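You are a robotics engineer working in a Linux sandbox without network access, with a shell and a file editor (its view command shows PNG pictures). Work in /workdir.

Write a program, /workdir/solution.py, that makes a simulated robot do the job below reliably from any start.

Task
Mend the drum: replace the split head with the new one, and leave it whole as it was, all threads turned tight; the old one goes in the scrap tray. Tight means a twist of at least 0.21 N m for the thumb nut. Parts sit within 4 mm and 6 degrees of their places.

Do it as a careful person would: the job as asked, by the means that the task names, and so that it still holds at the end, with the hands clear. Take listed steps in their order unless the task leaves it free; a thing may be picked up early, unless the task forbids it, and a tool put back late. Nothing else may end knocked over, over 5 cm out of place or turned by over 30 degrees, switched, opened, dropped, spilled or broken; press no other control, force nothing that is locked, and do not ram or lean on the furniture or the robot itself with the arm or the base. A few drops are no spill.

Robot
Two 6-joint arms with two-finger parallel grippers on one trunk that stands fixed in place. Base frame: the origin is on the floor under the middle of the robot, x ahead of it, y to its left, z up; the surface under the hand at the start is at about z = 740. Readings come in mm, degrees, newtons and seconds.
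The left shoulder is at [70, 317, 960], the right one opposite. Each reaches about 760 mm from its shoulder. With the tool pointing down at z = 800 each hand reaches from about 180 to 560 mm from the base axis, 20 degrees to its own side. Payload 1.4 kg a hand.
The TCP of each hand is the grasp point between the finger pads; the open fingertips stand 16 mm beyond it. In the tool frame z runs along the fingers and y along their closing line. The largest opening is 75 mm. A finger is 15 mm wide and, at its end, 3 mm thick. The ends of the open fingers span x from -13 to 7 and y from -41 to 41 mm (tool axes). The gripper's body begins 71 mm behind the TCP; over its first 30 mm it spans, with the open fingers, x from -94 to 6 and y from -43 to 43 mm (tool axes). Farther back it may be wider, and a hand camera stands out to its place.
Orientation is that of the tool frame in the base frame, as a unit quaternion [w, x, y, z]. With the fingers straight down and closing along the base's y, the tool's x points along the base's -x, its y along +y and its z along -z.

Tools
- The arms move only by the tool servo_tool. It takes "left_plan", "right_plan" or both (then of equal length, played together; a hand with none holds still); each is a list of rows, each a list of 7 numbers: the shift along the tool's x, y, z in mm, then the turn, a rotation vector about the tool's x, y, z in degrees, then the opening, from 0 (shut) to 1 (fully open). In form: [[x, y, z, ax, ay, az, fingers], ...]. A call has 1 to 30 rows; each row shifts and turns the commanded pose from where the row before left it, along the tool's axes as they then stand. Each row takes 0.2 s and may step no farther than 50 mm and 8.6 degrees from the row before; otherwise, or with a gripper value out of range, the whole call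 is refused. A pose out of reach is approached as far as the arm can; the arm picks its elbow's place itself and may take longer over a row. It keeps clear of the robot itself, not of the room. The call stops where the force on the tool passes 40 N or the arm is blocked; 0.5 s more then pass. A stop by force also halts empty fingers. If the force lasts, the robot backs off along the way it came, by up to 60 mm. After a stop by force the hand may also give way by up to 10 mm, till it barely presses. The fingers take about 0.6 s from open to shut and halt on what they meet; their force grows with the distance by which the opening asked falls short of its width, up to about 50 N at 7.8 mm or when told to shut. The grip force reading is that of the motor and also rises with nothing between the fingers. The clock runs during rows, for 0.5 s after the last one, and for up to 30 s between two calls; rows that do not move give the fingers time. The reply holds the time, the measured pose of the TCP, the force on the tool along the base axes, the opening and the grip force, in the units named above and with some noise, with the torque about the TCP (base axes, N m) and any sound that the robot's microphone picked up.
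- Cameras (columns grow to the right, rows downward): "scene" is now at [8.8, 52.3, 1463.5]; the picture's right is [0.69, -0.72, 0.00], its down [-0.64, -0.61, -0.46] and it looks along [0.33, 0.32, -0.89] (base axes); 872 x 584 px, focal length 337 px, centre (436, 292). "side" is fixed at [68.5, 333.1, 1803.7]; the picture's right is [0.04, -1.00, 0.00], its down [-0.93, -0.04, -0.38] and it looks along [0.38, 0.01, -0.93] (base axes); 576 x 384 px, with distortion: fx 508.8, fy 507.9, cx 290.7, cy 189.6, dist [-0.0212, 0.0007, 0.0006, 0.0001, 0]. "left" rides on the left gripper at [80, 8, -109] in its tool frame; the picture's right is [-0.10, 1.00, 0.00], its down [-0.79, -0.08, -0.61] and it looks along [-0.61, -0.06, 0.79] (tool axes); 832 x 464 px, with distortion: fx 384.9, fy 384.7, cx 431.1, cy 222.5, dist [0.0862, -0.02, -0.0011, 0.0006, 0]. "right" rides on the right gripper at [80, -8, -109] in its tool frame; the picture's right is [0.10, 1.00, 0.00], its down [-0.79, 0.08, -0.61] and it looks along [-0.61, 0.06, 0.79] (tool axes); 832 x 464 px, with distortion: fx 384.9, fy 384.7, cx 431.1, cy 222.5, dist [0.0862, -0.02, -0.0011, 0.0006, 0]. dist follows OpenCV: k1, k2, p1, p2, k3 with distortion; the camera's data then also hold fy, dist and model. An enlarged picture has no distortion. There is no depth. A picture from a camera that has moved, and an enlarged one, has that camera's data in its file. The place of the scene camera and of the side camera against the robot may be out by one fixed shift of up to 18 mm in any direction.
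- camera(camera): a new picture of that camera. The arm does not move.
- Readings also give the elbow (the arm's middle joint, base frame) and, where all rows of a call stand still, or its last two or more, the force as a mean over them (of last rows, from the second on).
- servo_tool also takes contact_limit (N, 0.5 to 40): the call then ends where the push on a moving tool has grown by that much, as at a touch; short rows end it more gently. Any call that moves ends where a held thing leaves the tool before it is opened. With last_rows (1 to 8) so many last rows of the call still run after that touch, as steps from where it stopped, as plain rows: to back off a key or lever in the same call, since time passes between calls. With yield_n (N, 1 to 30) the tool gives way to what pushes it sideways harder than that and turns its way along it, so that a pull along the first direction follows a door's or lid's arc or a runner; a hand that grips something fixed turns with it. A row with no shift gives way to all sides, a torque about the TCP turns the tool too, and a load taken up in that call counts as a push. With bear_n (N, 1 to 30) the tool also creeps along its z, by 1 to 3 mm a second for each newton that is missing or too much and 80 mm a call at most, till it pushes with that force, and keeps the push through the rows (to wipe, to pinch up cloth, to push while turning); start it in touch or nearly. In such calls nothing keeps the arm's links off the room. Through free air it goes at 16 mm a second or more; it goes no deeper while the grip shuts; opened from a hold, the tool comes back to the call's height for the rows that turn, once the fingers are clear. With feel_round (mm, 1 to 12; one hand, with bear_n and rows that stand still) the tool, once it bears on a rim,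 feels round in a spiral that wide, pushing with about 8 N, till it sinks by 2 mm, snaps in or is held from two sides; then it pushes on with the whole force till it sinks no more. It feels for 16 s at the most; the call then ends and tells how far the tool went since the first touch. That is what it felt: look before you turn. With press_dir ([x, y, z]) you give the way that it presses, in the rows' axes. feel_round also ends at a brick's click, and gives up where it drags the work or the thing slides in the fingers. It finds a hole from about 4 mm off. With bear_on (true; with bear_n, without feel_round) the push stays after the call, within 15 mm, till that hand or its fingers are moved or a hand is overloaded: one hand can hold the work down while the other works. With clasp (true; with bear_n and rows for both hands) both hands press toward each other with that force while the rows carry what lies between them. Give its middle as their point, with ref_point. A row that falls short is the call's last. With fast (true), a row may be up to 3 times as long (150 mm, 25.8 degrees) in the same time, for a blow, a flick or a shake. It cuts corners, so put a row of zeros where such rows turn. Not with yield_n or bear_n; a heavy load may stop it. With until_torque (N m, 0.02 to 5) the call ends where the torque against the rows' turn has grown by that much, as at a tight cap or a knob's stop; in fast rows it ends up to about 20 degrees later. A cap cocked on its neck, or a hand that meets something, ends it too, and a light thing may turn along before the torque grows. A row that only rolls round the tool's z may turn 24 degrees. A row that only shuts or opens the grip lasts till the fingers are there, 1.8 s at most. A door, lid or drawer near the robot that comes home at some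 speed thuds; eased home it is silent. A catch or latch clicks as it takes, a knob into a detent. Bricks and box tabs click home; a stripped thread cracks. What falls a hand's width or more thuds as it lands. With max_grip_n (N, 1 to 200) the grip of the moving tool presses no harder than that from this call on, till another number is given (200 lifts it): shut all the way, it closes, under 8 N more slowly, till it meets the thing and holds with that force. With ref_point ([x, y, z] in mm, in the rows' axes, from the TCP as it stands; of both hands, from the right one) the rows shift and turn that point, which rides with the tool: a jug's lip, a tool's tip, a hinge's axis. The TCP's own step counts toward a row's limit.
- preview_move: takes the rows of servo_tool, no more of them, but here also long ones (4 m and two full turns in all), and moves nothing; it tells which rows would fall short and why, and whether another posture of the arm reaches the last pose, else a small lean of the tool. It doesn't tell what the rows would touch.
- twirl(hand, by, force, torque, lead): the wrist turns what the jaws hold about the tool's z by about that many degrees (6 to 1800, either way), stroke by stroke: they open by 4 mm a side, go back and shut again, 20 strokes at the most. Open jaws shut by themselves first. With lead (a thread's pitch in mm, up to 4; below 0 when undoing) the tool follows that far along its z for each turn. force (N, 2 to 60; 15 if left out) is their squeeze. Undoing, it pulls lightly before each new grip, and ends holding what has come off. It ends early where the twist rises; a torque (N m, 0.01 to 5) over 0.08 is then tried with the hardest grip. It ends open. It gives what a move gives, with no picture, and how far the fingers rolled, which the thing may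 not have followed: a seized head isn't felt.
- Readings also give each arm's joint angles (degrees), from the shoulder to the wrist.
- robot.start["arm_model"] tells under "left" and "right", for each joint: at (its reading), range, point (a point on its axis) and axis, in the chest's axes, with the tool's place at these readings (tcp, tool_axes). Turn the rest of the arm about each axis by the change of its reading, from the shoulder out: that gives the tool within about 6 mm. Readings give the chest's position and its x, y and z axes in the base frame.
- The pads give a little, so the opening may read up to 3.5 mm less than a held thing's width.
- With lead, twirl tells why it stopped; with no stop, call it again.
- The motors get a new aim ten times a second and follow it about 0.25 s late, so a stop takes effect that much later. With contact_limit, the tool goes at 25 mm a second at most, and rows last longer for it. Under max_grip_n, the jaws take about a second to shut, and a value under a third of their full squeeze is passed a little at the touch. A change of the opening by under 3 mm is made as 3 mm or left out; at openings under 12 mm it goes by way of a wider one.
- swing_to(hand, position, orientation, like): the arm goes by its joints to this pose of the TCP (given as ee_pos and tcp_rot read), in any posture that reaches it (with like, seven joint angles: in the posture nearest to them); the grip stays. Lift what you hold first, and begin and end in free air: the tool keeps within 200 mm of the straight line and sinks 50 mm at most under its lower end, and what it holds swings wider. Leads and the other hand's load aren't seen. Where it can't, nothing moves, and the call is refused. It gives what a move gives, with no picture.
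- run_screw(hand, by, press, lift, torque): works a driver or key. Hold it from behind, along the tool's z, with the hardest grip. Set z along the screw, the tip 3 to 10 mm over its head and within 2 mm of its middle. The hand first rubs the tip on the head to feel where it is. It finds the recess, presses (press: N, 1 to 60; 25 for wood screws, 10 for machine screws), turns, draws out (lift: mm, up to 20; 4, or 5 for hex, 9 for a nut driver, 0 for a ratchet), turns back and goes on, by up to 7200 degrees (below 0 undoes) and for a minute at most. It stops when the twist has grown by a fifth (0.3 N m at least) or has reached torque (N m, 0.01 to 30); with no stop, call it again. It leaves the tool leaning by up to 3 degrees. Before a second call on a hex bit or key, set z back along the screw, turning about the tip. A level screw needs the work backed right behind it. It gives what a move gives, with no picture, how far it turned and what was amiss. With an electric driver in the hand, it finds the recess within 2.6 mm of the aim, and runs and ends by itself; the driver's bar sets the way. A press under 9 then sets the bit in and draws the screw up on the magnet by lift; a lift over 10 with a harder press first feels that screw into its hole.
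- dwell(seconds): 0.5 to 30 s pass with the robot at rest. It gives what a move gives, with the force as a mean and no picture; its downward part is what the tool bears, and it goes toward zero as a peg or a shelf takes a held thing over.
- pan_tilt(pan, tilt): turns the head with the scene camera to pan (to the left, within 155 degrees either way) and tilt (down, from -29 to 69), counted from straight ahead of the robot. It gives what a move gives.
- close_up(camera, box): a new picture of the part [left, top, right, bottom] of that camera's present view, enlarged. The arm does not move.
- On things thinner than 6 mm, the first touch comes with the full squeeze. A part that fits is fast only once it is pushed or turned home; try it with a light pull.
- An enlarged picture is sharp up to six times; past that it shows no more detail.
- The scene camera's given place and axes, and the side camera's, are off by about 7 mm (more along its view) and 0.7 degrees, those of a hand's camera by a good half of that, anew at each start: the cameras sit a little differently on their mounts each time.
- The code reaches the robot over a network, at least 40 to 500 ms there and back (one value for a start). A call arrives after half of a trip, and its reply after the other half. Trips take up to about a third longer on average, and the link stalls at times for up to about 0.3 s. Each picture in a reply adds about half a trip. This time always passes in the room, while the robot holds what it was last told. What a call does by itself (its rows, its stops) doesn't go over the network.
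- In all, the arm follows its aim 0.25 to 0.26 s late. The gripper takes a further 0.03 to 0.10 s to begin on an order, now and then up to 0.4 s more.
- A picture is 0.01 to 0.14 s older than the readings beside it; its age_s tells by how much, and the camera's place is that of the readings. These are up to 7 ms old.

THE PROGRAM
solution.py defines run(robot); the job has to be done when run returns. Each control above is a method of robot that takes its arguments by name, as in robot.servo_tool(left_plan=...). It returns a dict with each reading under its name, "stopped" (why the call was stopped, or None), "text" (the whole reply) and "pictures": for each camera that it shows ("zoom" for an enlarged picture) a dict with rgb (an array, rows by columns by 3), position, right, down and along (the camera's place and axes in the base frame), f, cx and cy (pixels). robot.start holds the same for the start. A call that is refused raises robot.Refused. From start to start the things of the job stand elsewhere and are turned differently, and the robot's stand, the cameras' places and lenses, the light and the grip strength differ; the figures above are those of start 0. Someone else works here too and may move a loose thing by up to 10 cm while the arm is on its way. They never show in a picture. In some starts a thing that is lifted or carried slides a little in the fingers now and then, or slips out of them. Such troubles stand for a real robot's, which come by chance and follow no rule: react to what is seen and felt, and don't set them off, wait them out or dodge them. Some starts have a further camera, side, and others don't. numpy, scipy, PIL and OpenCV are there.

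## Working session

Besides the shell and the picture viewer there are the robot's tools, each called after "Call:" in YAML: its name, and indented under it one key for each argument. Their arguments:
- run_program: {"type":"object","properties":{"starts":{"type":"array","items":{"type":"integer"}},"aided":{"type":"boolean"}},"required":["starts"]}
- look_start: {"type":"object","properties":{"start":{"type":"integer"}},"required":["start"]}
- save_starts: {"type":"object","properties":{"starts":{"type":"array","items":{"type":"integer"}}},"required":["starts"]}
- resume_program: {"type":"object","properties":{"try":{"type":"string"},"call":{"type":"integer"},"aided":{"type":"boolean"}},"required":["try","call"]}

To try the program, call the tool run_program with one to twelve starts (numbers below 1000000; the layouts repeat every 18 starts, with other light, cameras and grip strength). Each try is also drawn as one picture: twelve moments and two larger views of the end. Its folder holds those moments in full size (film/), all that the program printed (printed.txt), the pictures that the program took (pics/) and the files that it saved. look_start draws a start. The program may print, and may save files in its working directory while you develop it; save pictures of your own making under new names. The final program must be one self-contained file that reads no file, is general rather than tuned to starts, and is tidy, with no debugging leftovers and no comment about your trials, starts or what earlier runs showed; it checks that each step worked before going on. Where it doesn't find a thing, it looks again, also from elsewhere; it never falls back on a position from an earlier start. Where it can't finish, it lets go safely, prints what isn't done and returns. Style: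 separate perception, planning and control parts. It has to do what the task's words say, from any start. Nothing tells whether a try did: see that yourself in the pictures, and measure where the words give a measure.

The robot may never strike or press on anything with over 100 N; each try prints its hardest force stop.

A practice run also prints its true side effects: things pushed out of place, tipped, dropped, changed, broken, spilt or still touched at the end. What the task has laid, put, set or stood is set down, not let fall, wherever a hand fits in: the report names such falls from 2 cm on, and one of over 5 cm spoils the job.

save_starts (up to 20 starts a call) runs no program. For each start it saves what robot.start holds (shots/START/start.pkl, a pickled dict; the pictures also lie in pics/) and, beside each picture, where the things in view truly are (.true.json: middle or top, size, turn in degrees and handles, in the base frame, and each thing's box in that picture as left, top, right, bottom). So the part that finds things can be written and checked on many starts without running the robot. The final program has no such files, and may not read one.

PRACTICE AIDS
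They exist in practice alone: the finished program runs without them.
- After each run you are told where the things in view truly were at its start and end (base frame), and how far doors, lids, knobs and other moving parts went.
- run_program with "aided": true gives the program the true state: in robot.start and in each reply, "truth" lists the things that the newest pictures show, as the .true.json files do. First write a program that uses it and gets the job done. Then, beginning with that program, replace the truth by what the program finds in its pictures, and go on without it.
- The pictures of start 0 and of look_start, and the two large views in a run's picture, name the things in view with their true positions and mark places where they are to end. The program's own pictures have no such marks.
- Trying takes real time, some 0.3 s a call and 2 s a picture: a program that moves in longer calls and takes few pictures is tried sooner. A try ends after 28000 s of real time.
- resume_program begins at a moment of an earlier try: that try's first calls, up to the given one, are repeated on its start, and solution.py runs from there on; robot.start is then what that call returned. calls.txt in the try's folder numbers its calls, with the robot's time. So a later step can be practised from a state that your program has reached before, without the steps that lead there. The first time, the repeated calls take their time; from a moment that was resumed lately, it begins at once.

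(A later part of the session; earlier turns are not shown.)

```bash
cd /workdir && cat src/10_edges.py src/30_estimate.py
```

```text
# ======================================================================================
# Perception: fitting the edges of known shapes to a picture
# ======================================================================================

class Picture:
    """One camera picture with its lens, prepared for edge searches."""

    def __init__(self, data):
        self.rgb = np.asarray(data["rgb"])
        self.h, self.w = self.rgb.shape[:2]
        self.f = np.array([data["f"], data.get("fy", data["f"])], float)
        self.c = np.array([data["cx"], data["cy"]], float) - 0.5
        self.dist = np.array(data.get("dist", np.zeros(5)), float)
        self.pose = pose(ortho(np.column_stack([data["right"], data["down"], data["along"]])), data["position"])
        self.tone = cv2.GaussianBlur(np.log(self.rgb.astype(np.float32) + 40), (0, 0), 0.8)
        self.blocked = np.zeros((self.h, self.w), np.uint8)
        self._maps = {}

    def project(self, P):
        z = np.maximum(P[..., 2], 1.0)
        x, y = np.clip(P[..., 0] / z, -9, 9), np.clip(P[..., 1] / z, -9, 9)
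        k1, k2, p1, p2 = self.dist[:4]
        r2 = np.minimum(x * x + y * y, 2.0)
        k = 1 + k1 * r2 + k2 * r2 * r2
        u = x * k + 2 * p1 * x * y + p2 * (r2 + 2 * x * x)
        v = y * k + 2 * p2 * x * y + p1 * (r2 + 2 * y * y)
        return np.stack([u, v], -1) * self.f + self.c

    def rays(self, px):
        K = np.array([[self.f[0], 0, self.c[0]], [0, self.f[1], self.c[1]], [0, 0, 1]])
        xy = cv2.undistortPoints(np.asarray(px, float).reshape(-1, 1, 2), K, self.dist)[:, 0]
        return np.column_stack([xy, np.ones(len(xy))])

    def block(self, points, grow=4):
        """Exclude the convex hull of camera-frame points from all searches."""
        hull = cv2.convexHull(np.rint(self.project(points)).astype(np.int32))
        cv2.fillConvexPoly(self.blocked, hull, 1)
        cv2.polylines(self.blocked, [hull], True, 1, 2 * int(grow * self.f[0] / 385) + 1)

    def free(self, px, margin=3):
        ok = (px > margin).all(1) & (px[:, 0] < self.w - 1 - margin) & (px[:, 1] < self.h - 1 - margin)
        i = np.rint(px[ok]).astype(int)
        ok[ok] = self.blocked[i[:, 1], i[:, 0]] == 0
        return ok

    @staticmethod
    def sample(image, px):
        px = px.astype(np.float32)
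        return cv2.remap(image, px[..., 0], px[..., 1], cv2.INTER_LINEAR, borderMode=cv2.BORDER_REPLICATE)

    def edge_profile(self, px, normal, signed, reach):
        """Edge strength at whole-pixel steps along each normal; signed edges must brighten along it."""
        steps = np.arange(-reach - 1, reach + 2)
        line = px[:, None] + steps[None, :, None] * normal[:, None]
        side = 1.5 * normal[:, None, ::-1] * [1, -1]
        tone = sum(self.sample(self.tone, line + k * side) for k in (-1, 0, 1)) / 3
        g = (tone[:, 2:] - tone[:, :-2]) / 2
        return np.where(signed[:, None], np.maximum(g.mean(-1), 0), np.sqrt((g * g).mean(-1)))

    def edge_maps(self, cell):
        """Coarse maps of edge strength, one for each of 16 directions, tolerant to shifts of one cell."""
        if cell not in self._maps:
            grey = cv2.GaussianBlur(self.tone.mean(-1), (0, 0), 0.7)
            gx, gy = cv2.Sobel(grey, cv2.CV_32F, 1, 0) / 8, cv2.Sobel(grey, cv2.CV_32F, 0, 1) / 8
            size = np.hypot(gx, gy) + 1e-6
            strength = size / (size + 0.04) * (self.blocked == 0) * (size > 0.012)
            angle = np.arctan2(gy, gx) * np.float32(8 / np.pi)
            maps = []
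            for k in range(16):
                m = strength * np.maximum(1.3 - np.abs(wrap(angle - k, 16)), 0).clip(0, 1)
                m = cv2.dilate(m.astype(np.float32), np.ones((cell | 1, cell | 1), np.uint8))
                maps.append(cv2.GaussianBlur(m, (0, 0), cell / 2)[::cell, ::cell])
            self._maps[cell] = np.array(maps)
        return self._maps[cell]


def edge_rows(P, tangent, dark=None, tag=0):
    """Edge samples as rows: point, tangent, direction of the darker side (zero if unknown), tag."""
    out = np.zeros((len(P), 10))
    out[:, :3], out[:, 3:6], out[:, 9] = P, tangent, tag
    if dark is not None:
        out[:, 6:9] = dark
    return out


def moved_rows(T, rows):
    R = T[:3, :3].T
    return np.hstack([apply(T, rows[:, :3]), rows[:, 3:6] @ R, rows[:, 6:9] @ R, rows[:, 9:]])


def circle(r, z, step=3.0, dark=None, tag=0):
    """Samples of a level circle; dark is the (radial, vertical) direction of its darker side."""
    a = np.linspace(0, 2 * np.pi, max(8, int(2 * np.pi * r / step)), endpoint=False)
    out = np.column_stack([np.cos(a), np.sin(a), 0 * a])
    side = None if dark is None else dark[0] * out + dark[1] * UP
    return edge_rows(r * out + z * UP, np.column_stack([-out[:, 1], out[:, 0], 0 * a]), side, tag)


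def polyline(points, step=2.0, dark=None, tag=0):
    points, rows = np.array(points, float), []
    for a, b in zip(points[:-1], points[1:]):
        n = max(1, int(np.linalg.norm(b - a) / step))
        rows.append(edge_rows(a + ((np.arange(n) + 0.5) / n)[:, None] * (b - a), unit(b - a), dark, tag))
    return np.vstack(rows)


def outline(profile, eye, step=2.0, dark=0, tag=0, ends=(True, True)):
    """Silhouette of a convex turned body, given as (radius, height) from the bottom up; dark=1: darker inside."""
    profile = np.array(profile, float)
    d = np.diff(profile, axis=0)
    normals = np.vstack([[0, -1], np.column_stack([d[:, 1], -d[:, 0]]), [0, 1]])
    rows = [np.zeros((0, 10))]
    for i, (r, z) in enumerate(profile):
        if (i > 0 or ends[0]) and (i < len(profile) - 1 or ends[1]):
            c = circle(r, z, step, tag=tag)
            away = c[:, :2] @ eye[:2] / r - r
            facing = [n[0] * away + n[1] * (eye[2] - z) > 0 for n in normals[i:i + 2]]
            rows.append(c[facing[0] != facing[1]])
    for (r0, z0), (r1, z1), n in zip(profile[:-1], profile[1:], normals[1:-1]):
        cos = (r0 - n[1] * (eye[2] - z0) / n[0]) / max(np.hypot(*eye[:2]), 1e-6)
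        if abs(cos) < 1:
            for way in (-1, 1):
                u = direction(heading(eye) + way * np.degrees(np.arccos(cos)))
                rows.append(polyline([r0 * u + z0 * UP, r1 * u + z1 * UP], step, tag=tag))
    rows = np.vstack(rows)
    rows[:, 6:9] = dark * (profile[:, 1].mean() * UP - rows[:, :3]) / 10
    return rows


def behind_cylinder(P, eye, r, z0, z1, hollow=False):
    d = eye - P
    a = np.maximum((d[:, :2] ** 2).sum(1), 1e-9)
    b = (P[:, :2] * d[:, :2]).sum(1) / a
    disc = b * b - ((P[:, :2] ** 2).sum(1) - r * r) / a
    root = np.sqrt(np.maximum(disc, 0))
    t0, t1 = -b - root, -b + root
    dz = np.where(np.abs(d[:, 2]) < 1e-6, 1e-6, d[:, 2])
    s0, s1 = (z0 - P[:, 2]) / dz, (z1 - P[:, 2]) / dz
    s0, s1 = np.maximum(np.minimum(s0, s1), 0), np.minimum(np.maximum(s0, s1), 1)
    if hollow:
        return (disc > 0) & (((t0 > s0) & (t0 < s1)) | ((t1 > s0) & (t1 < s1)))
    return (disc > 0) & (np.maximum(t0, s0) < np.minimum(t1, s1))


def behind_box(P, eye, lo, hi):
    d = np.where(np.abs(eye - P) < 1e-6, 1e-6, eye - P)
    s0, s1 = (lo - P) / d, (hi - P) / d
    return np.maximum(np.minimum(s0, s1).max(1), 0) < np.minimum(np.maximum(s0, s1).min(1), 1)


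def visible_edges(pic, shape, T, others=()):
    """Unhidden edge samples of a shape at T; others are (shape, pose) in the way, all in the camera's frame."""
    eye = inv(T)[:3, 3]
    rows = shape.edges(eye)
    P = apply(T, rows[:, :3])
    rows = rows[pic.free(pic.project(P)) & (P[:, 2] > 25)]
    rows = rows[~shape.hides(rows[:, :3], eye)]
    for other, at in others:
        rows = rows[~other.hides(apply(inv(at) @ T, rows[:, :3]), inv(at)[:3, 3])]
    P = apply(T, rows[:, :3])
    px = pic.project(P)
    tangent = pic.project(P + 0.1 * rows[:, 3:6] @ T[:3, :3].T) - px
    normal = tangent[:, ::-1] * [1, -1] / np.maximum(np.linalg.norm(tangent, axis=1, keepdims=True), 1e-9)
    toward_dark = ((pic.project(P + 0.1 * rows[:, 6:9] @ T[:3, :3].T) - px) * normal).sum(1)
    normal[toward_dark > 0] *= -1
    return rows, px, normal, rows[:, 6:9].any(1)


def match_edges(pic, px, normal, signed, reach):
    """For each sample the offset of the likeliest edge along its normal, and a weight from 0 to 1."""
    g = pic.edge_profile(px, normal, signed, reach + 1)
    left, mid, right = g[:, :-2], g[:, 1:-1], g[:, 2:]
    steps = np.arange(-reach, reach + 1)
    strength = np.where((mid >= left) & (mid > right) & (mid > 0.012), mid / (mid + 0.04), 0)
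    best = np.argmax(strength * np.exp(-(steps / (0.9 * reach)) ** 2), axis=1)
    i = np.arange(len(px))
    a, b, c = left[i, best], mid[i, best], right[i, best]
    return steps[best] + np.clip(0.5 * (a - c) / np.minimum(a - 2 * b + c, -1e-9), -0.5, 0.5), strength[i, best]


def edge_jacobian(pic, T, points, px, normal):
    P = apply(T, points)
    grad = np.column_stack([((pic.project(P + 0.05 * axis) - px) * normal).sum(1) / 0.05 for axis in T[:3, :3].T])
    return np.hstack([grad, np.cross(points, grad) * np.pi / 180])


class Fit:
    """A fitted pose with its information matrix and how well each edge sample was matched."""

    def __init__(self, T, info=None, tags=(), hits=(), surprise=0.0):
        self.T, self.surprise = T, surprise
        self.info = np.zeros((6, 6)) if info is None else info
        self.tags, self.hits = np.asarray(tags), np.asarray(hits)
        self.count, self.found = len(self.hits), float(self.hits.sum())
        self.support = self.found / max(self.count, 1)
        self.merit = self.found / (self.count + 15) * np.exp(-surprise / 400)

    def support_of(self, *tags):
        hits = self.hits[np.isin(self.tags, tags)]
        return float(hits.sum()) / (len(hits) + 2)


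def refine(pic, shape, T, prior, prior_info, reaches, others=()):
    """Robust Gauss-Newton fit of a pose to the picture's edges, held by a prior."""
    for reach in reaches:
        rows, px, normal, signed = visible_edges(pic, shape, T, others)
        if len(rows) < 8:
            return Fit(T)
        offset, strength = match_edges(pic, px, normal, signed, reach)
        J = edge_jacobian(pic, T, rows[:, :3], px, normal)
        x, off = np.zeros(6), untwist(inv(prior) @ T)
        scale = max(0.8, reach / 4)
        for widen in (2.0, 1.4, 1.0, 1.0):
            w = strength / (1 + ((offset - J @ x) / (scale * widen)) ** 2) ** 2 / (1.5 * scale) ** 2
            info = J.T @ (J * w[:, None])
            x = np.linalg.solve(info + prior_info, J.T @ (w * offset) - prior_info @ off)
        T = T @ twist(x)
    hits = strength * np.exp(-((offset - J @ x) / 1.5) ** 2)
    return Fit(T, info, rows[:, 9], hits, (off + x) @ prior_info @ (off + x))


def best_shifts(pic, shape, T, radius, cell, others):
    """(score, pose) for the two shifts of the shape's picture, within radius pixels, that match best."""
    rows, px, normal, signed = visible_edges(pic, shape, T, others)
    if len(rows) < 8:
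        return []
    n = int(radius / cell) + 1
    maps = np.pad(pic.edge_maps(cell), ((0, 0), (n + 1, n + 1), (n + 1, n + 1)))
    way = np.rint(np.arctan2(normal[:, 1], normal[:, 0]) * 8 / np.pi).astype(int) % 16
    score = np.zeros((2 * n + 1, 2 * n + 1), np.float32)
    for (u, v), k, one_way in zip(np.rint(px / cell).astype(int) + 1, way, signed):
        window = np.s_[v:v + 2 * n + 1, u:u + 2 * n + 1]
        score += maps[k][window] if one_way else 0.6 * np.maximum(maps[k][window], maps[k - 8][window])
    peaks = np.argwhere(score >= cv2.dilate(score, np.ones((5, 5), np.uint8)))
    peaks = peaks[np.argsort(-score[peaks[:, 0], peaks[:, 1]])[:2]]
    middle, distance = px.mean(0), np.linalg.norm(apply(T, rows[:, :3].mean(0)))
    out = []
    for v, u in peaks:
        a, b = (unit(r) for r in pic.rays([middle, middle + cell * np.array([u - n, v - n])]))
        out.append((score[v, u] / (len(rows) + 15), shift(*(distance * (b - a))) @ T))
    return out


def locate(pic, shape, guess, cov, others=()):
    """The pose of a shape in the camera's frame, searched as widely as the guess's covariance asks for."""
    prior_info = np.linalg.inv(cov)
    rows, px, normal, _ = visible_edges(pic, shape, guess, others)
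    if len(rows) < 8:
        return Fit(guess)
    J = edge_jacobian(pic, guess, rows[:, :3], px, normal)
    spread = np.sqrt(np.percentile(((J @ cov) * J).sum(1), 90))
    fits = [refine(pic, shape, guess, guess, prior_info, reaches, others) for reaches in ((10, 7, 5, 3, 3), (4, 3, 3))]
    if spread > 3:
        rng = np.random.default_rng(0)
        draws = rng.multivariate_normal(np.zeros(6), cov, int(np.clip(spread, 6, 30)))
        cell = int(np.clip(spread / 3, 2, 5))
        starts = []
        for x in [np.zeros(6), *draws]:
            starts += best_shifts(pic, shape, guess @ twist(x), min(3 * spread, 150), cell, others)
        starts.sort(key=lambda start: -start[0])
        reaches = (12, 9, 6, 4, 3, 3) if cell > 3 else (6, 4, 3, 3)
        fits += [refine(pic, shape, T, guess, prior_info, reaches, others) for _, T in starts[:6]]
    best = max(fits, key=lambda fit: fit.merit)
    return refine(pic, shape, best.T, guess, prior_info, (4, 3, 3), others)


# ======================================================================================
# Perception: where the hands and the things truly are
# ======================================================================================

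class Estimator:
    """Kalman filter over each arm's errors and the places (x, y, yaw) of things that stand level.
    An arm's errors: joint offsets, a shift and turn of its base, of its hand, and the joints' play."""

    JOINTS, BASE, HAND, PLAY, SIZE = slice(0, 6), slice(6, 12), slice(12, 18), slice(18, 24), 24
    PLAY_SIZE = np.array([0.1, 0.04, 0.04, 0.08, 0.08, 0.08])
    PRIOR = np.r_[1.5, 1.5, 1.5, 4, 4, 3, 6, 6, 6, 1.2, 1.2, 1, 4, 4, 4, 1.5, 1.5, 2, PLAY_SIZE]
    PICTURE_NOISE = np.diag(np.array([0.12, 0.12, 0.12, 0.05, 0.05, 0.05]) ** 2)

    def __init__(self):
        self.x, self.P = np.zeros(0), np.zeros((0, 0))
        self.slots, self.kin = {}, {}

    def _slot(self, name, value, sigma):
        if name not in self.slots:
            self.slots[name] = np.arange(len(self.x), len(self.x) + len(value))
            self.x, self.P = np.pad(self.x, (0, len(value))), np.pad(self.P, (0, len(value)))
        i = self.slots[name]
        self.x[i], self.P[i], self.P[:, i] = value, 0, 0
        self.P[i, i] = np.square(sigma)

    def add_arm(self, side, kin):
        """The errors are large in angle but leave the fingertips near their read place, which ties them together."""
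        self.kin[side] = kin
        self._slot(side, np.zeros(self.SIZE), self.PRIOR)
        q, i = np.array([0, 25, -10, 70, 0, 0.0]), self.slots[side]
        H = self._jacobian(lambda x: self.tool(side, q, x), self.x, i)[:3]
        gain = self.P @ H.T @ np.linalg.inv(H @ self.P @ H.T + 10 ** 2 * np.eye(3))
        self.P -= gain @ H @ self.P

    def put(self, name, T, sigma=(10, 10, 5)):
        self._slot(name, [T[0, 3], T[1, 3], heading(T[:, 0])], sigma)

    def doubt(self, name, mm, degrees):
        i = self.slots[name]
        self.P[i, i] += np.square([mm, mm, degrees])

    def place(self, name, height=0.0, x=None):
        px, py, yaw = (self.x if x is None else x)[self.slots[name]]
        return upright(px, py, TABLE + height, yaw)

    def _errors(self, side, x=None):
        e = (self.x if x is None else x)[self.slots[side]]
        at = shift(*self.kin[side].base)
        return e[self.JOINTS] + e[self.PLAY], at @ twist(e[self.BASE]) @ inv(at), twist(e[self.HAND])

    def tool(self, side, q, x=None):
        """True tool pose at read joint values."""
        offsets, base, hand = self._errors(side, x)
        return base @ self.kin[side].forward(q + offsets) @ hand

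    def joints(self, side, T):
        """Read joint values that put the tool truly at T."""
        offsets, base, hand = self._errors(side)
        return self.kin[side].inverse(inv(base) @ T @ inv(hand)) - offsets

    def arm_moved(self, side, change):
        """The play in a joint is forgotten as the joint moves, and the other errors drift a little."""
        i = self.slots[side]
        keep = np.exp(-np.abs(change) / 3.0)
        play = i[self.PLAY]
        self.x[play] *= keep
        self.P[play] *= keep[:, None]
        self.P[:, play] *= keep
        self.P[play, play] += self.PLAY_SIZE ** 2 * (1 - keep ** 2)
        self.P[i[self.JOINTS], i[self.JOINTS]] += 0.02 ** 2 * min(np.abs(change).max() / 45, 1)

    @staticmethod
    def _jacobian(function, x, indices):
        H, back = np.zeros((6, len(x))), inv(function(x))
        for i in indices:
            step = x.copy()
            step[i] += 0.01
            D = back @ function(step)
            H[:, i] = np.r_[D[:3, 3], np.degrees([D[2, 1], D[0, 2], D[1, 0]])] / 0.01
        return H

    def _view(self, side, q, mount, name, height):
        def seen(x):
            return inv(self.tool(side, q, x) @ mount) @ self.place(name, height, x)
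        return seen, np.r_[self.slots[side], self.slots[name]]

    def expect(self, side, q, mount, name, height=0.0):
        """Pose and covariance of a thing in the frame of a hand's camera."""
        seen, indices = self._view(side, q, mount, name, height)
        H = self._jacobian(seen, self.x, indices)
        return seen(self.x), H @ self.P @ H.T + self.PICTURE_NOISE

    def observe(self, side, q, mount, name, height, fit):
        """Take in a fit that was made with expect's result as its prior."""
        seen, indices = self._view(side, q, mount, name, height)
        x = self.x
        for _ in range(3):
            H = self._jacobian(seen, x, indices)
            precision = np.linalg.inv(H @ self.P @ H.T + self.PICTURE_NOISE)
            gain = self.P @ H.T @ precision
            x = self.x + gain @ (untwist(inv(seen(x)) @ fit.T) + H @ (x - self.x))
        self.x = x
        self.P = self.P - gain @ H @ self.P + gain @ np.linalg.inv(fit.info + precision) @ gain.T
        self.P = (self.P + self.P.T) / 2
```

```bash
cd /workdir && cat src/40_world.py src/45_plans.py
```

```text
# ======================================================================================
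# Planning: what stands where, and how far an arm keeps from it
# ======================================================================================

PARKED = np.array([75.0, -17, 15, 72, 0, 0])            # of the left arm; the right one is its mirror image


def corner_distance(beside, above):
    """Signed distance from a prism, given the distances from its side and from its end."""
    return np.hypot(np.maximum(beside, 0), np.maximum(above, 0)) + np.minimum(np.maximum(beside, above), 0)


class World:
    """All that is known of the table and the parts. Things that stand on the table are kept by name."""

    def __init__(self):
        self.estimator = Estimator()
        self.table = self.leaflet = None                    # top views of the distance to the edge of each
        self.map_shift = np.zeros(3)
        self.nuts = dict.fromkeys(range(4), NUT_SEAT)       # height of the nut on each rod
        self.hoop_on = self.head_on = True
        self.standing = {}                                  # name: (radius, height)
        self.home = None                                    # where the drum belongs

    def place(self, name, height=0.0):
        return self.estimator.place(name, height)

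    def stand(self, name, T, radius, height, sigma=(3, 3, 2)):
        self.estimator.put(name, T, sigma)
        self.standing[name] = (radius, height)

    def rod(self, i, height=0.0):
        return (self.place("drum") @ rod_pose(i, height))[:3, 3]

    def drum(self):
        return drum_shape(self.head_on, self.hoop_on, self.nuts)

    def cylinders(self):
        """(name, foot, radius, height) of upright cylinders that hold the round things."""
        middle = self.place("drum")[:3, 3]
        out = [("drum", middle, HEAD_RADIUS, HEAD_SEAT + HEAD_HEIGHT)]
        out += [("fitted hoop", middle, HEAD_RADIUS, HOOP_SEAT + HOOP_HEIGHT)] * self.hoop_on
        for i in range(4):
            foot = self.rod(i)
            out += [("lug", foot, 10, 46), (f"rod {i}", foot, 4, ROD_TOP)] + [("fitted hoop", foot, 13, NUT_SEAT)] * self.hoop_on
            if i in self.nuts:
                out.append((f"knob {i}", foot, KNOB_RADIUS, self.nuts[i] + NUT_HEIGHT))
        return out + [(name, self.place(name)[:3, 3], *size) for name, size in self.standing.items()]

    def clearance(self, balls, ignore=()):
        """The gap between each ball (x, y, z, radius) and the nearest obstacle."""
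        def prism(side, top, bottom=-np.inf):
            return corner_distance(side, np.maximum(z - top, bottom - z))

        P, z = balls[..., :3], balls[..., 2]
        gap = prism(np.maximum(P[..., 0] - PLATE[1, 0], np.abs(P[..., 1]) - PLATE[1, 1]), PLATE[1, 2], PLATE[0, 2]) - 8
        gap = np.minimum(gap, prism(np.hypot(P[..., 0], P[..., 1]) - 90, 1600))
        if "table" not in ignore:
            gap = np.minimum(gap, z - TABLE)
        if self.leaflet is not None:
            gap = np.minimum(gap, prism(TopView.lookup(self.leaflet, P - self.map_shift), TABLE + LEAFLET_HEIGHT) - 15)
        if "tray" in self.estimator.slots and "tray" not in ignore:
            wall = np.abs(np.abs(apply(inv(self.place("tray")), P)[..., :2]).max(-1) - TRAY_HALF + 2.5) - 2.5
            gap = np.minimum(gap, prism(wall, TABLE + TRAY_HEIGHT))
        for name, foot, radius, height in self.cylinders() if "drum" in self.estimator.slots else []:
            if name not in ignore:
                gap = np.minimum(gap, prism(np.hypot(P[..., 0] - foot[0], P[..., 1] - foot[1]) - radius, TABLE + height))
        return gap - balls[..., 3]


def hand_balls(width):
    """Balls (x, y, z, radius) in the tool's frame that stand for the fingers, the gripper and its camera."""
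    levels, backs, thick = np.array(Fingers.SECTIONS)[::-1].T
    balls = []
    for z in (16, 9, 2, -5, -11, -18, -26, -36, -48, -62):
        back = np.interp(z, levels, backs)
        balls += [(x, s * (width / 2 + np.interp(z, levels, thick)), z, 0)
                  for x in np.linspace(back, 6, int((6 - back) / 16) + 2) for s in (-1, 1)]
    balls += [(x, y, z, 0) for x in (-94, -44, 6) for y in (-44, 0, 44) for z in (-71, -101)]
    return np.array(balls + [(-44, 0, -125, 38), (-44, 0, -160, 38), (30, 0, -135, 18), (80, 0, -112, 31)], float)


def rim_balls(T, radius, heights):
    P = np.vstack([circle(radius, z, 25)[:, :3] for z in heights])
    return np.column_stack([apply(T, P), np.zeros(len(P))])


class Reach:
    """Which poses one arm can take and how clear of everything it then is."""

    def __init__(self, world, side, kin):
        self.world, self.side, self.kin = world, side, kin
        self.load = np.zeros((0, 4))                        # balls of a held thing in the tool's frame
        self.other_arm = np.zeros((0, 4))

    def joints(self, T):
        return self.world.estimator.joints(self.side, T)

    def tool(self, q):
        return self.world.estimator.tool(self.side, q)

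    def balls(self, q, width, load=None):
        """Balls in the base frame for the hand, its load and the forearm, at rows of joint values."""
        T = self.tool(q)
        hand = np.vstack([hand_balls(width), self.load if load is None else load])
        _, elbow, first, wrist = self.kin.frames(q)[0]
        links = np.stack([wrist, first, (2 * first + elbow) / 3, (first + 2 * elbow) / 3, elbow], -2)
        P = np.concatenate([hand[:, :3] @ np.swapaxes(T[..., :3, :3], -1, -2) + T[..., None, :3, 3], links], -2)
        radii = np.broadcast_to(np.r_[hand[:, 3], 44, 44, 40, 40, 45], P.shape[:-1])
        return np.concatenate([P, radii[..., None]], -1)

    def room(self, q, width, ignore=(), load=None, margin=3.0):
        """Least gap for each row of joint values; far below zero where they are out of reach."""
        q = np.asarray(q)
        gaps = np.full(q.shape[:-1], -999.0)
        ok = self.kin.margin(q) > margin
        if ok.any():
            balls = self.balls(q[ok], width, load)
            gap = self.world.clearance(balls, ignore)
            for x in self.other_arm:
                gap = np.minimum(gap, np.linalg.norm(balls[..., :3] - x[:3], axis=-1) - balls[..., 3] - x[3])
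            hand, upper_arm = balls[:, :-5], np.linspace(self.kin.base, balls[:, -1, :3], 4)[:3, :, None]
            own = np.linalg.norm(hand[..., :3] - upper_arm, axis=-1).min(0) - hand[..., 3] - 50
            gaps[ok] = np.minimum(gap.min(-1), own.min(-1))
        return gaps

    def ease(self, poses, width, ignore=(), load=None):
        """How freely the arm takes each tool pose: its gap to things and to its joints' limits, 15 at the most."""
        q = self.joints(np.asarray(poses))
        return np.minimum(np.minimum(self.room(q, width, ignore, load), self.kin.margin(q) - 2), 15)

    def route(self, start, goal, width):
        """Joint values to pass through on a clear way from start to goal; None if no way is found."""
        for gap in (20.0, 10.0, 3.0):
            stops = Router(self, start, goal, width, gap).find()
            note('   route', stops and len(stops) - 2, 20 - gap)  #DBG
            if stops:
                return stops[1:]
        return None


class Router:
    """Finds a way in joint space that keeps a gap to everything; near its ends it may be as close as they are."""

    WEIGHTS = np.array([1, 1, 1, 0.5, 0.5, 0.35])

    def __init__(self, reach, start, goal, width, gap):
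        self.reach, self.kin, self.width, self.gap = reach, reach.kin, width, gap
        self.ends = np.array([start, goal])
        self.end_rooms = reach.room(self.ends, width, margin=-20)
        self.end_places = self.kin.forward(self.ends)[:, :3, 3]
        self.margin = min(self.kin.margin(self.ends).min() - 1, 2)

    def clear(self, q):
        away = np.linalg.norm(self.kin.forward(q)[..., None, :3, 3] - self.end_places, axis=-1)
        need = np.minimum((self.end_rooms - 3 + 0.2 * away).min(-1), self.gap)
        return self.reach.room(q, self.width, margin=self.margin) >= need

    def passable(self, *stops):
        return all(self.clear(np.linspace(a, b, int(np.abs(b - a).max() / 2.5) + 6)).all() for a, b in zip(stops[:-1], stops[1:]))

    def lifted(self, q, rise):
        T = self.kin.forward(q)
        inward = -direction(heading(T[:3, 3] - self.kin.base))
        for pull in (0, 40, 80, 140, -40, -80) if rise else ():
            high = self.kin.inverse(shift(*(rise * UP + pull * inward)) @ T)
            if self.kin.margin(high) > 2:
                return [high]
        return []

    def find(self):
        start, goal = self.ends
        for a, b in sorted(itertools.product((0, 40, 90, 160), repeat=2), key=sum):
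            stops = [start, *self.lifted(start, a), *self.lifted(goal, b), goal]
            if self.passable(*stops):
                return stops
        stops = self.search()
        return stops and self.shortened(stops)

    def search(self):
        """Grow a random tree of ways from each end until the two meet."""
        rng = np.random.default_rng(0)
        trees = [[[end]] + [[end, q] for q in self.lifted(end, 40) if self.passable(end, q)] for end in self.ends]

        def nearest(tree, targets):
            gaps = np.linalg.norm((targets[:, None] - [way[-1] for way in tree]) * self.WEIGHTS, axis=-1)
            return [tree[k] for k in gaps.argmin(1)], gaps.min(1)

        for _ in range(60):
            noise = rng.normal(0, (25, 35, 35, 12, 15, 60), (40, 6)) * rng.random((40, 1))
            noise[:, 3] -= noise[:, 1] + noise[:, 2]
            targets = self.ends[0] + rng.random((40, 1)) * (self.ends[1] - self.ends[0]) + noise
            for tree in trees:
                ways, gaps = nearest(tree, targets)
                tips = np.array([way[-1] for way in ways])
                steps = np.linspace(tips, tips + (targets - tips) * np.minimum(12 / gaps, 1)[:, None], 7)[1:]
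                tree += [way + [q] for way, q, ok in zip(ways, steps[-1], self.clear(steps).all(0)) if ok]
            ways, gaps = nearest(trees[1], np.array([way[-1] for way in trees[0][-60:]]))
            for k in np.argsort(gaps)[:3]:
                first, second = trees[0][-60:][k], ways[k]
                if self.passable(first[-1], second[-1]):
                    return first + second[::-1]
        return None

    def shortened(self, stops):
        out, k = [stops[0]], 0
        while k < len(stops) - 1:
            k = next((j for j in range(len(stops) - 1, k + 1, -1) if self.passable(stops[k], stops[j])), k + 1)
            out.append(stops[k])
        return out


# ======================================================================================
# Planning: grips, strokes and parking places
# ======================================================================================

PINCH = np.array([-1.0, 0.0, 10.0])     # where the pads take a small thing, in the tool's frame
TIPS = np.array([0.5, 0.0, 16.0])       # the middle between the fingertips
KNOB_GRIP = 32.7                        # height of the pinch over a nut's foot
NUT_CLEAR = 42.0                        # opening at which the fingers pass round a knob


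def nut_grip(foot, azimuth, lean):
    return shift(*(foot + KNOB_GRIP * UP)) @ tool_turn(azimuth, lean) @ shift(*-PINCH)


class Strokes:
    """How a nut is turned: by which arm, at what lean of the hand, and between which azimuths."""

    def __init__(self, side, lean, lo, hi):
        self.side, self.lean, self.lo, self.hi = side, lean, lo, hi
        self.middle, self.span = (lo + hi) / 2, hi - lo


def plan_strokes(world, reaches, i):
    """The longest stroke on the nut of one rod, with a hand as upright as can be."""
    options = []
    for reach in reaches:
        azimuths = heading(world.rod(i) - reach.kin.base) + np.arange(-105, 106, 5.0)
        for lean in (0, 8, 16, 24, 30, 36, -10):
            ok = np.ones(len(azimuths), bool)
            for height, slack in ((NUT_SEAT, 0), (NUT_SEAT, 12), (NUT_SEAT + 20, 0)):
                foot = world.rod(i, height) + slack * direction(azimuths.mean())
                q = reach.joints(np.array([nut_grip(foot, a, lean) for a in azimuths]))
                ok &= reach.room(q, NUT_CLEAR, [f"rod {i}", f"knob {i}"], margin=5) > 1.5
            ends = np.flatnonzero(np.diff(np.r_[0, ok, 0])).reshape(-1, 2)
            options += [Strokes(reach.side, lean, azimuths[a], azimuths[b - 1]) for a, b in ends if b - a > 5]
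    return max(options, key=lambda s: s.span - 1.5 * abs(s.lean), default=None)


def plan_view(reach, mount, target, turned=0.0, distance=250.0, lean=10.0):
    """Joint values from which the hand's camera has the target beyond its fingertips; None if there are none.
    turned counts from the arm's own line to the target."""
    sight, line = rotvec((0, -28, 0)) @ UP, heading(target - reach.kin.base)
    options = [(abs(a) / 15 + abs(b - lean) / 10 + abs(d) / 25, tool_turn(line + turned + a, b), distance + d)
               for a in (0, -20, 20, -45, 45) for b in (-10, 0, 10, 20, 30, 40, 50, 60) for d in (0, -30, 30, -60, 60, 110)]
    options.sort(key=lambda option: option[0])
    q = reach.joints(np.array([shift(*(target - apply(R, mount[:3, 3] + d * sight))) @ R for _, R, d in options]))
    good = np.flatnonzero(reach.room(q, 75) > 20)
    return q[good[0]] if len(good) else None


def free_places(world, radius, height, near, keep_out=np.zeros((0, 4))):
    """Bare places on the table for a round thing, the handiest first; keep_out holds balls that the arms need."""
    places = np.dstack([TopView.GRID, np.full(TopView.CELLS, TABLE)])[::3, ::3].reshape(-1, 3)
    edge = TopView.lookup(world.table, places - world.map_shift) - radius
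    bare = (edge > 12) & (np.abs(apply(inv(world.place("tray")), places)).max(1) > TRAY_HALF)
    places, edge = places[bare], edge[bare]
    gap = world.clearance(np.column_stack([places + 15 * UP, np.full(len(places), radius)]), ["table"]) - 35
    for x in keep_out[keep_out[:, 2] - keep_out[:, 3] < TABLE + height + 40]:
        beside = np.hypot(*(places - x[:3]).T[:2]) - radius
        gap = np.minimum(gap, corner_distance(beside - 15, x[2] - TABLE - height) - x[3] - 12)
    cost = np.linalg.norm(places - near, axis=1) - 3 * np.minimum(edge, 70) - 3 * np.minimum(gap, 30) - 12 * np.minimum(gap, 0)
    return places[gap > -25][np.argsort(cost[gap > -25])]


def spots(reach, places, grips, width, ignore=(), apart=80.0):
    """Yields places where a held thing can be set down, well apart, each with the tool pose for it.
    grips(place) lists the tool poses to choose from."""
    places = places[np.linalg.norm(places - reach.kin.base, axis=1) < 760]
    while len(places):
        poses = np.array(grips(places[0]))
        ease = np.minimum(reach.ease(poses, width, ["table", *ignore]), reach.ease(shift(z=50) @ poses, width, ignore))
        if ease.max() > 8:
            yield places[0], poses[np.argmax(ease > min(ease.max() - 1, 12))]
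        places = places[np.linalg.norm(places - places[0], axis=1) > (apart if ease.max() > 8 else 15)]


# --- the hoop

HOOP_CLEAR = 24.0                       # opening at which the fingers pass on both sides of the hoop's wall
FITTED = ("drum", "fitted hoop", *(f"knob {i}" for i in range(4)))


def hoop_grips(lean):
    """Tool poses in the hoop's frame that pinch its wall from above between two ears, the best first."""
    return [turn(z=45 + aside) @ shift(HOOP_WALL, 0, 10.5 + 5 * np.sin(np.radians(lean))) @ tool_turn(way, lean) @ shift(*-TIPS)
            for aside in (0, -15, 15) for way in (90, -90)]


def hoop_load(hoop):
    return np.vstack([rim_balls(hoop, 89, (0,)), np.column_stack([[(hoop @ T)[:3, :3] @ (EAR_REACH, 0, 0) + hoop[:3, 3]
                                                                   for T in QUARTERS], np.zeros(4)])])


def plan_hoop_grip(reach, hoop, grip, ignore):
    """(ease, pose of the hoop) for the one of the hoop's four like poses at which the arm takes a grip best."""
    hoops = hoop @ np.array(QUARTERS)
    ease = np.minimum(reach.ease(hoops @ grip, HOOP_CLEAR, ignore), reach.ease(shift(z=45) @ hoops @ grip, HOOP_CLEAR, ignore))
    ease = ease - 0.002 * np.linalg.norm((hoops @ grip)[:, :3, 3] - reach.kin.base - (300, 0, -100), axis=1)
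    return ease.max(), hoops[ease.argmax()]


# --- the heads

class SideGrip:
    """A hand that points at a head from the side and a little from above, one finger over its edge and one under it."""

    def __init__(self, side, roll, azimuth, pitch):
        self.side, self.roll, self.azimuth, self.pitch = side, roll, azimuth, pitch
        self.ahead, self.turn = direction(azimuth), tool_turn(azimuth, 90 - pitch, roll)

    def edge(self, centre):
        return centre - HEAD_RADIUS * self.ahead

    def pose(self, edge, depth, width):
        """The tool pose that has a point on the lower pad, so far behind its tip, at an opening."""
        return shift(*edge) @ self.turn @ shift(-TIPS[0], np.sign(self.turn[2, 1]) * width / 2, depth - TIPS[2])


HEAD_CLEAR = 34.0                       # opening at which the fingers pass round a head's edge
HEAD_WAYS = (("drum", "tray"), ("rest", "drum"))
SHALLOW, DEEP = 8.0, 18.0               # how far the lower finger reaches under a head on the shell, and on its rest


def tray_edge(world, grip):
    """Where the near edge of a head lies when the head is at the tray's far side."""
    tray = world.place("tray", TRAY_FLOOR)
    room = (TRAY_HALF - 10 - HEAD_RADIUS) / np.abs(grip.ahead @ tray[:3, :2]).max()
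    return grip.edge(tray[:3, 3] + room * grip.ahead)


def head_stations(world, where, grip):
    """The tool poses that the hand passes through as it takes or leaves a head, and what it may touch there."""
    if where == "drum":
        edge, ignore = grip.edge(world.place("drum", HEAD_SEAT)[:3, 3]), FITTED
        steps = (-4, SHALLOW), (-4, -20), (25, -25), (160 * np.sin(np.radians(grip.pitch)) + 20, DEEP)
    elif where == "rest":
        edge, ignore = grip.edge(world.place("new head", NEW_HEAD_LEVEL)[:3, 3]), ("new head", *FITTED[1:])
        steps = (-4, DEEP), (-4, -20), (25, -25), (70, DEEP)
    else:
        edge, ignore = tray_edge(world, grip), FITTED[1:]
        steps = (2 * HEAD_RADIUS * np.sin(np.radians(grip.pitch)) + 35, SHALLOW), (25, SHALLOW), (32, -12), (70, -12)
    return [grip.pose(edge + rise * UP, depth, HEAD_CLEAR) for rise, depth in steps], ignore


def plan_side_grip(world, reach, roll, where):
    """(cost, grip) of the flattest free side grip at the drum, the rest or the tray."""
    best = np.inf, None
    for pitch in {"drum": (10, 14, 18, 22, 26), "rest": (10, 14, 18, 22), "tray": (20, 26, 32, 38, 44, 50)}[where]:
        grips = [SideGrip(reach.side, roll, azimuth, pitch) for azimuth in range(-150, 151, 3)]
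        stations = [head_stations(world, where, grip) for grip in grips]
        ease = reach.ease([poses for poses, _ in stations], HEAD_CLEAR, stations[0][1]).min(1)
        ease = np.minimum(ease, (np.roll(ease, 1) + ease + np.roll(ease, -1)).clip(0) / 3 + 1)
        cost = pitch / (3 if where == "tray" else 1) - 1.5 * min(ease.max(), 9)
        if ease.max() > 2.5 and cost < best[0]:
            best = cost, grips[ease.argmax()]
        if ease.max() >= 9:
            break
    return best


def plan_head_move(world, reaches, source, target):
    """(cost, grip, grip): the side grips of one arm at the two ends of a head's way; None where there are none."""
    options = [(999.0, None, None)]
    for reach, roll in itertools.product(reaches, (-90, 90)):
        cost, take = plan_side_grip(world, reach, roll, source)
        if take:
            more, leave = plan_side_grip(world, reach, roll, target)
            options.append((cost + more, take, leave))
    return min(options, key=lambda option: option[0])


def head_room(world, reaches):
    """Balls for the room that the hands and the heads will need as the heads are changed."""
    balls = [np.zeros((0, 4))]
    for way in HEAD_WAYS:
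        for where, grip in zip(way, filter(None, plan_head_move(world, reaches, *way)[1:])):
            reach = next(reach for reach in reaches if reach.side == grip.side)
            balls += list(reach.balls(reach.joints(np.array(head_stations(world, where, grip)[0])), HEAD_CLEAR))
            note('  head plan', where, grip.side, grip.roll, grip.azimuth, grip.pitch)  #DBG
    return np.vstack(balls)


def plan_hoop(world, reaches):
    """(side, grip, the hoop's pose on the table) for parking the hoop where it least hinders the change of heads."""
    drum = world.place("drum", HOOP_SEAT)
    places, options = free_places(world, EAR_REACH - 12, HOOP_HEIGHT, drum[:3, 3]), []
    for reach in reaches:
        for lean in (0, 15, 30):
            ease, grip = max(((plan_hoop_grip(reach, drum, grip, FITTED)[0] - k / 4, grip) for k, grip in enumerate(hoop_grips(lean))),
                             key=lambda option: option[0])
            if ease < 5:
                continue
            found = spots(reach, places, lambda place: [upright(*place, yaw) @ grip for yaw in range(0, 360, 20)], HOOP_CLEAR)
            for rank, (place, T) in enumerate(itertools.islice(found, 3)):
                world.stand("hoop", T @ inv(grip), EAR_REACH - 8, HOOP_HEIGHT)
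                hindrance = sum(plan_head_move(world, reaches, *way)[0] for way in HEAD_WAYS)
                del world.standing["hoop"]
                options.append((hindrance + 2 * rank + lean / 3 - ease / 2, reach.side, grip, T @ inv(grip)))
            if any(option[1] == reach.side for option in options) and min(option[0] for option in options) < 12:
                break
    note('  hoop options', [(round(o[0]), o[1][0], o[3][:2, 3].round()) for o in options])  #DBG
    return min(options, key=lambda option: option[0])[1:] if options else None
```

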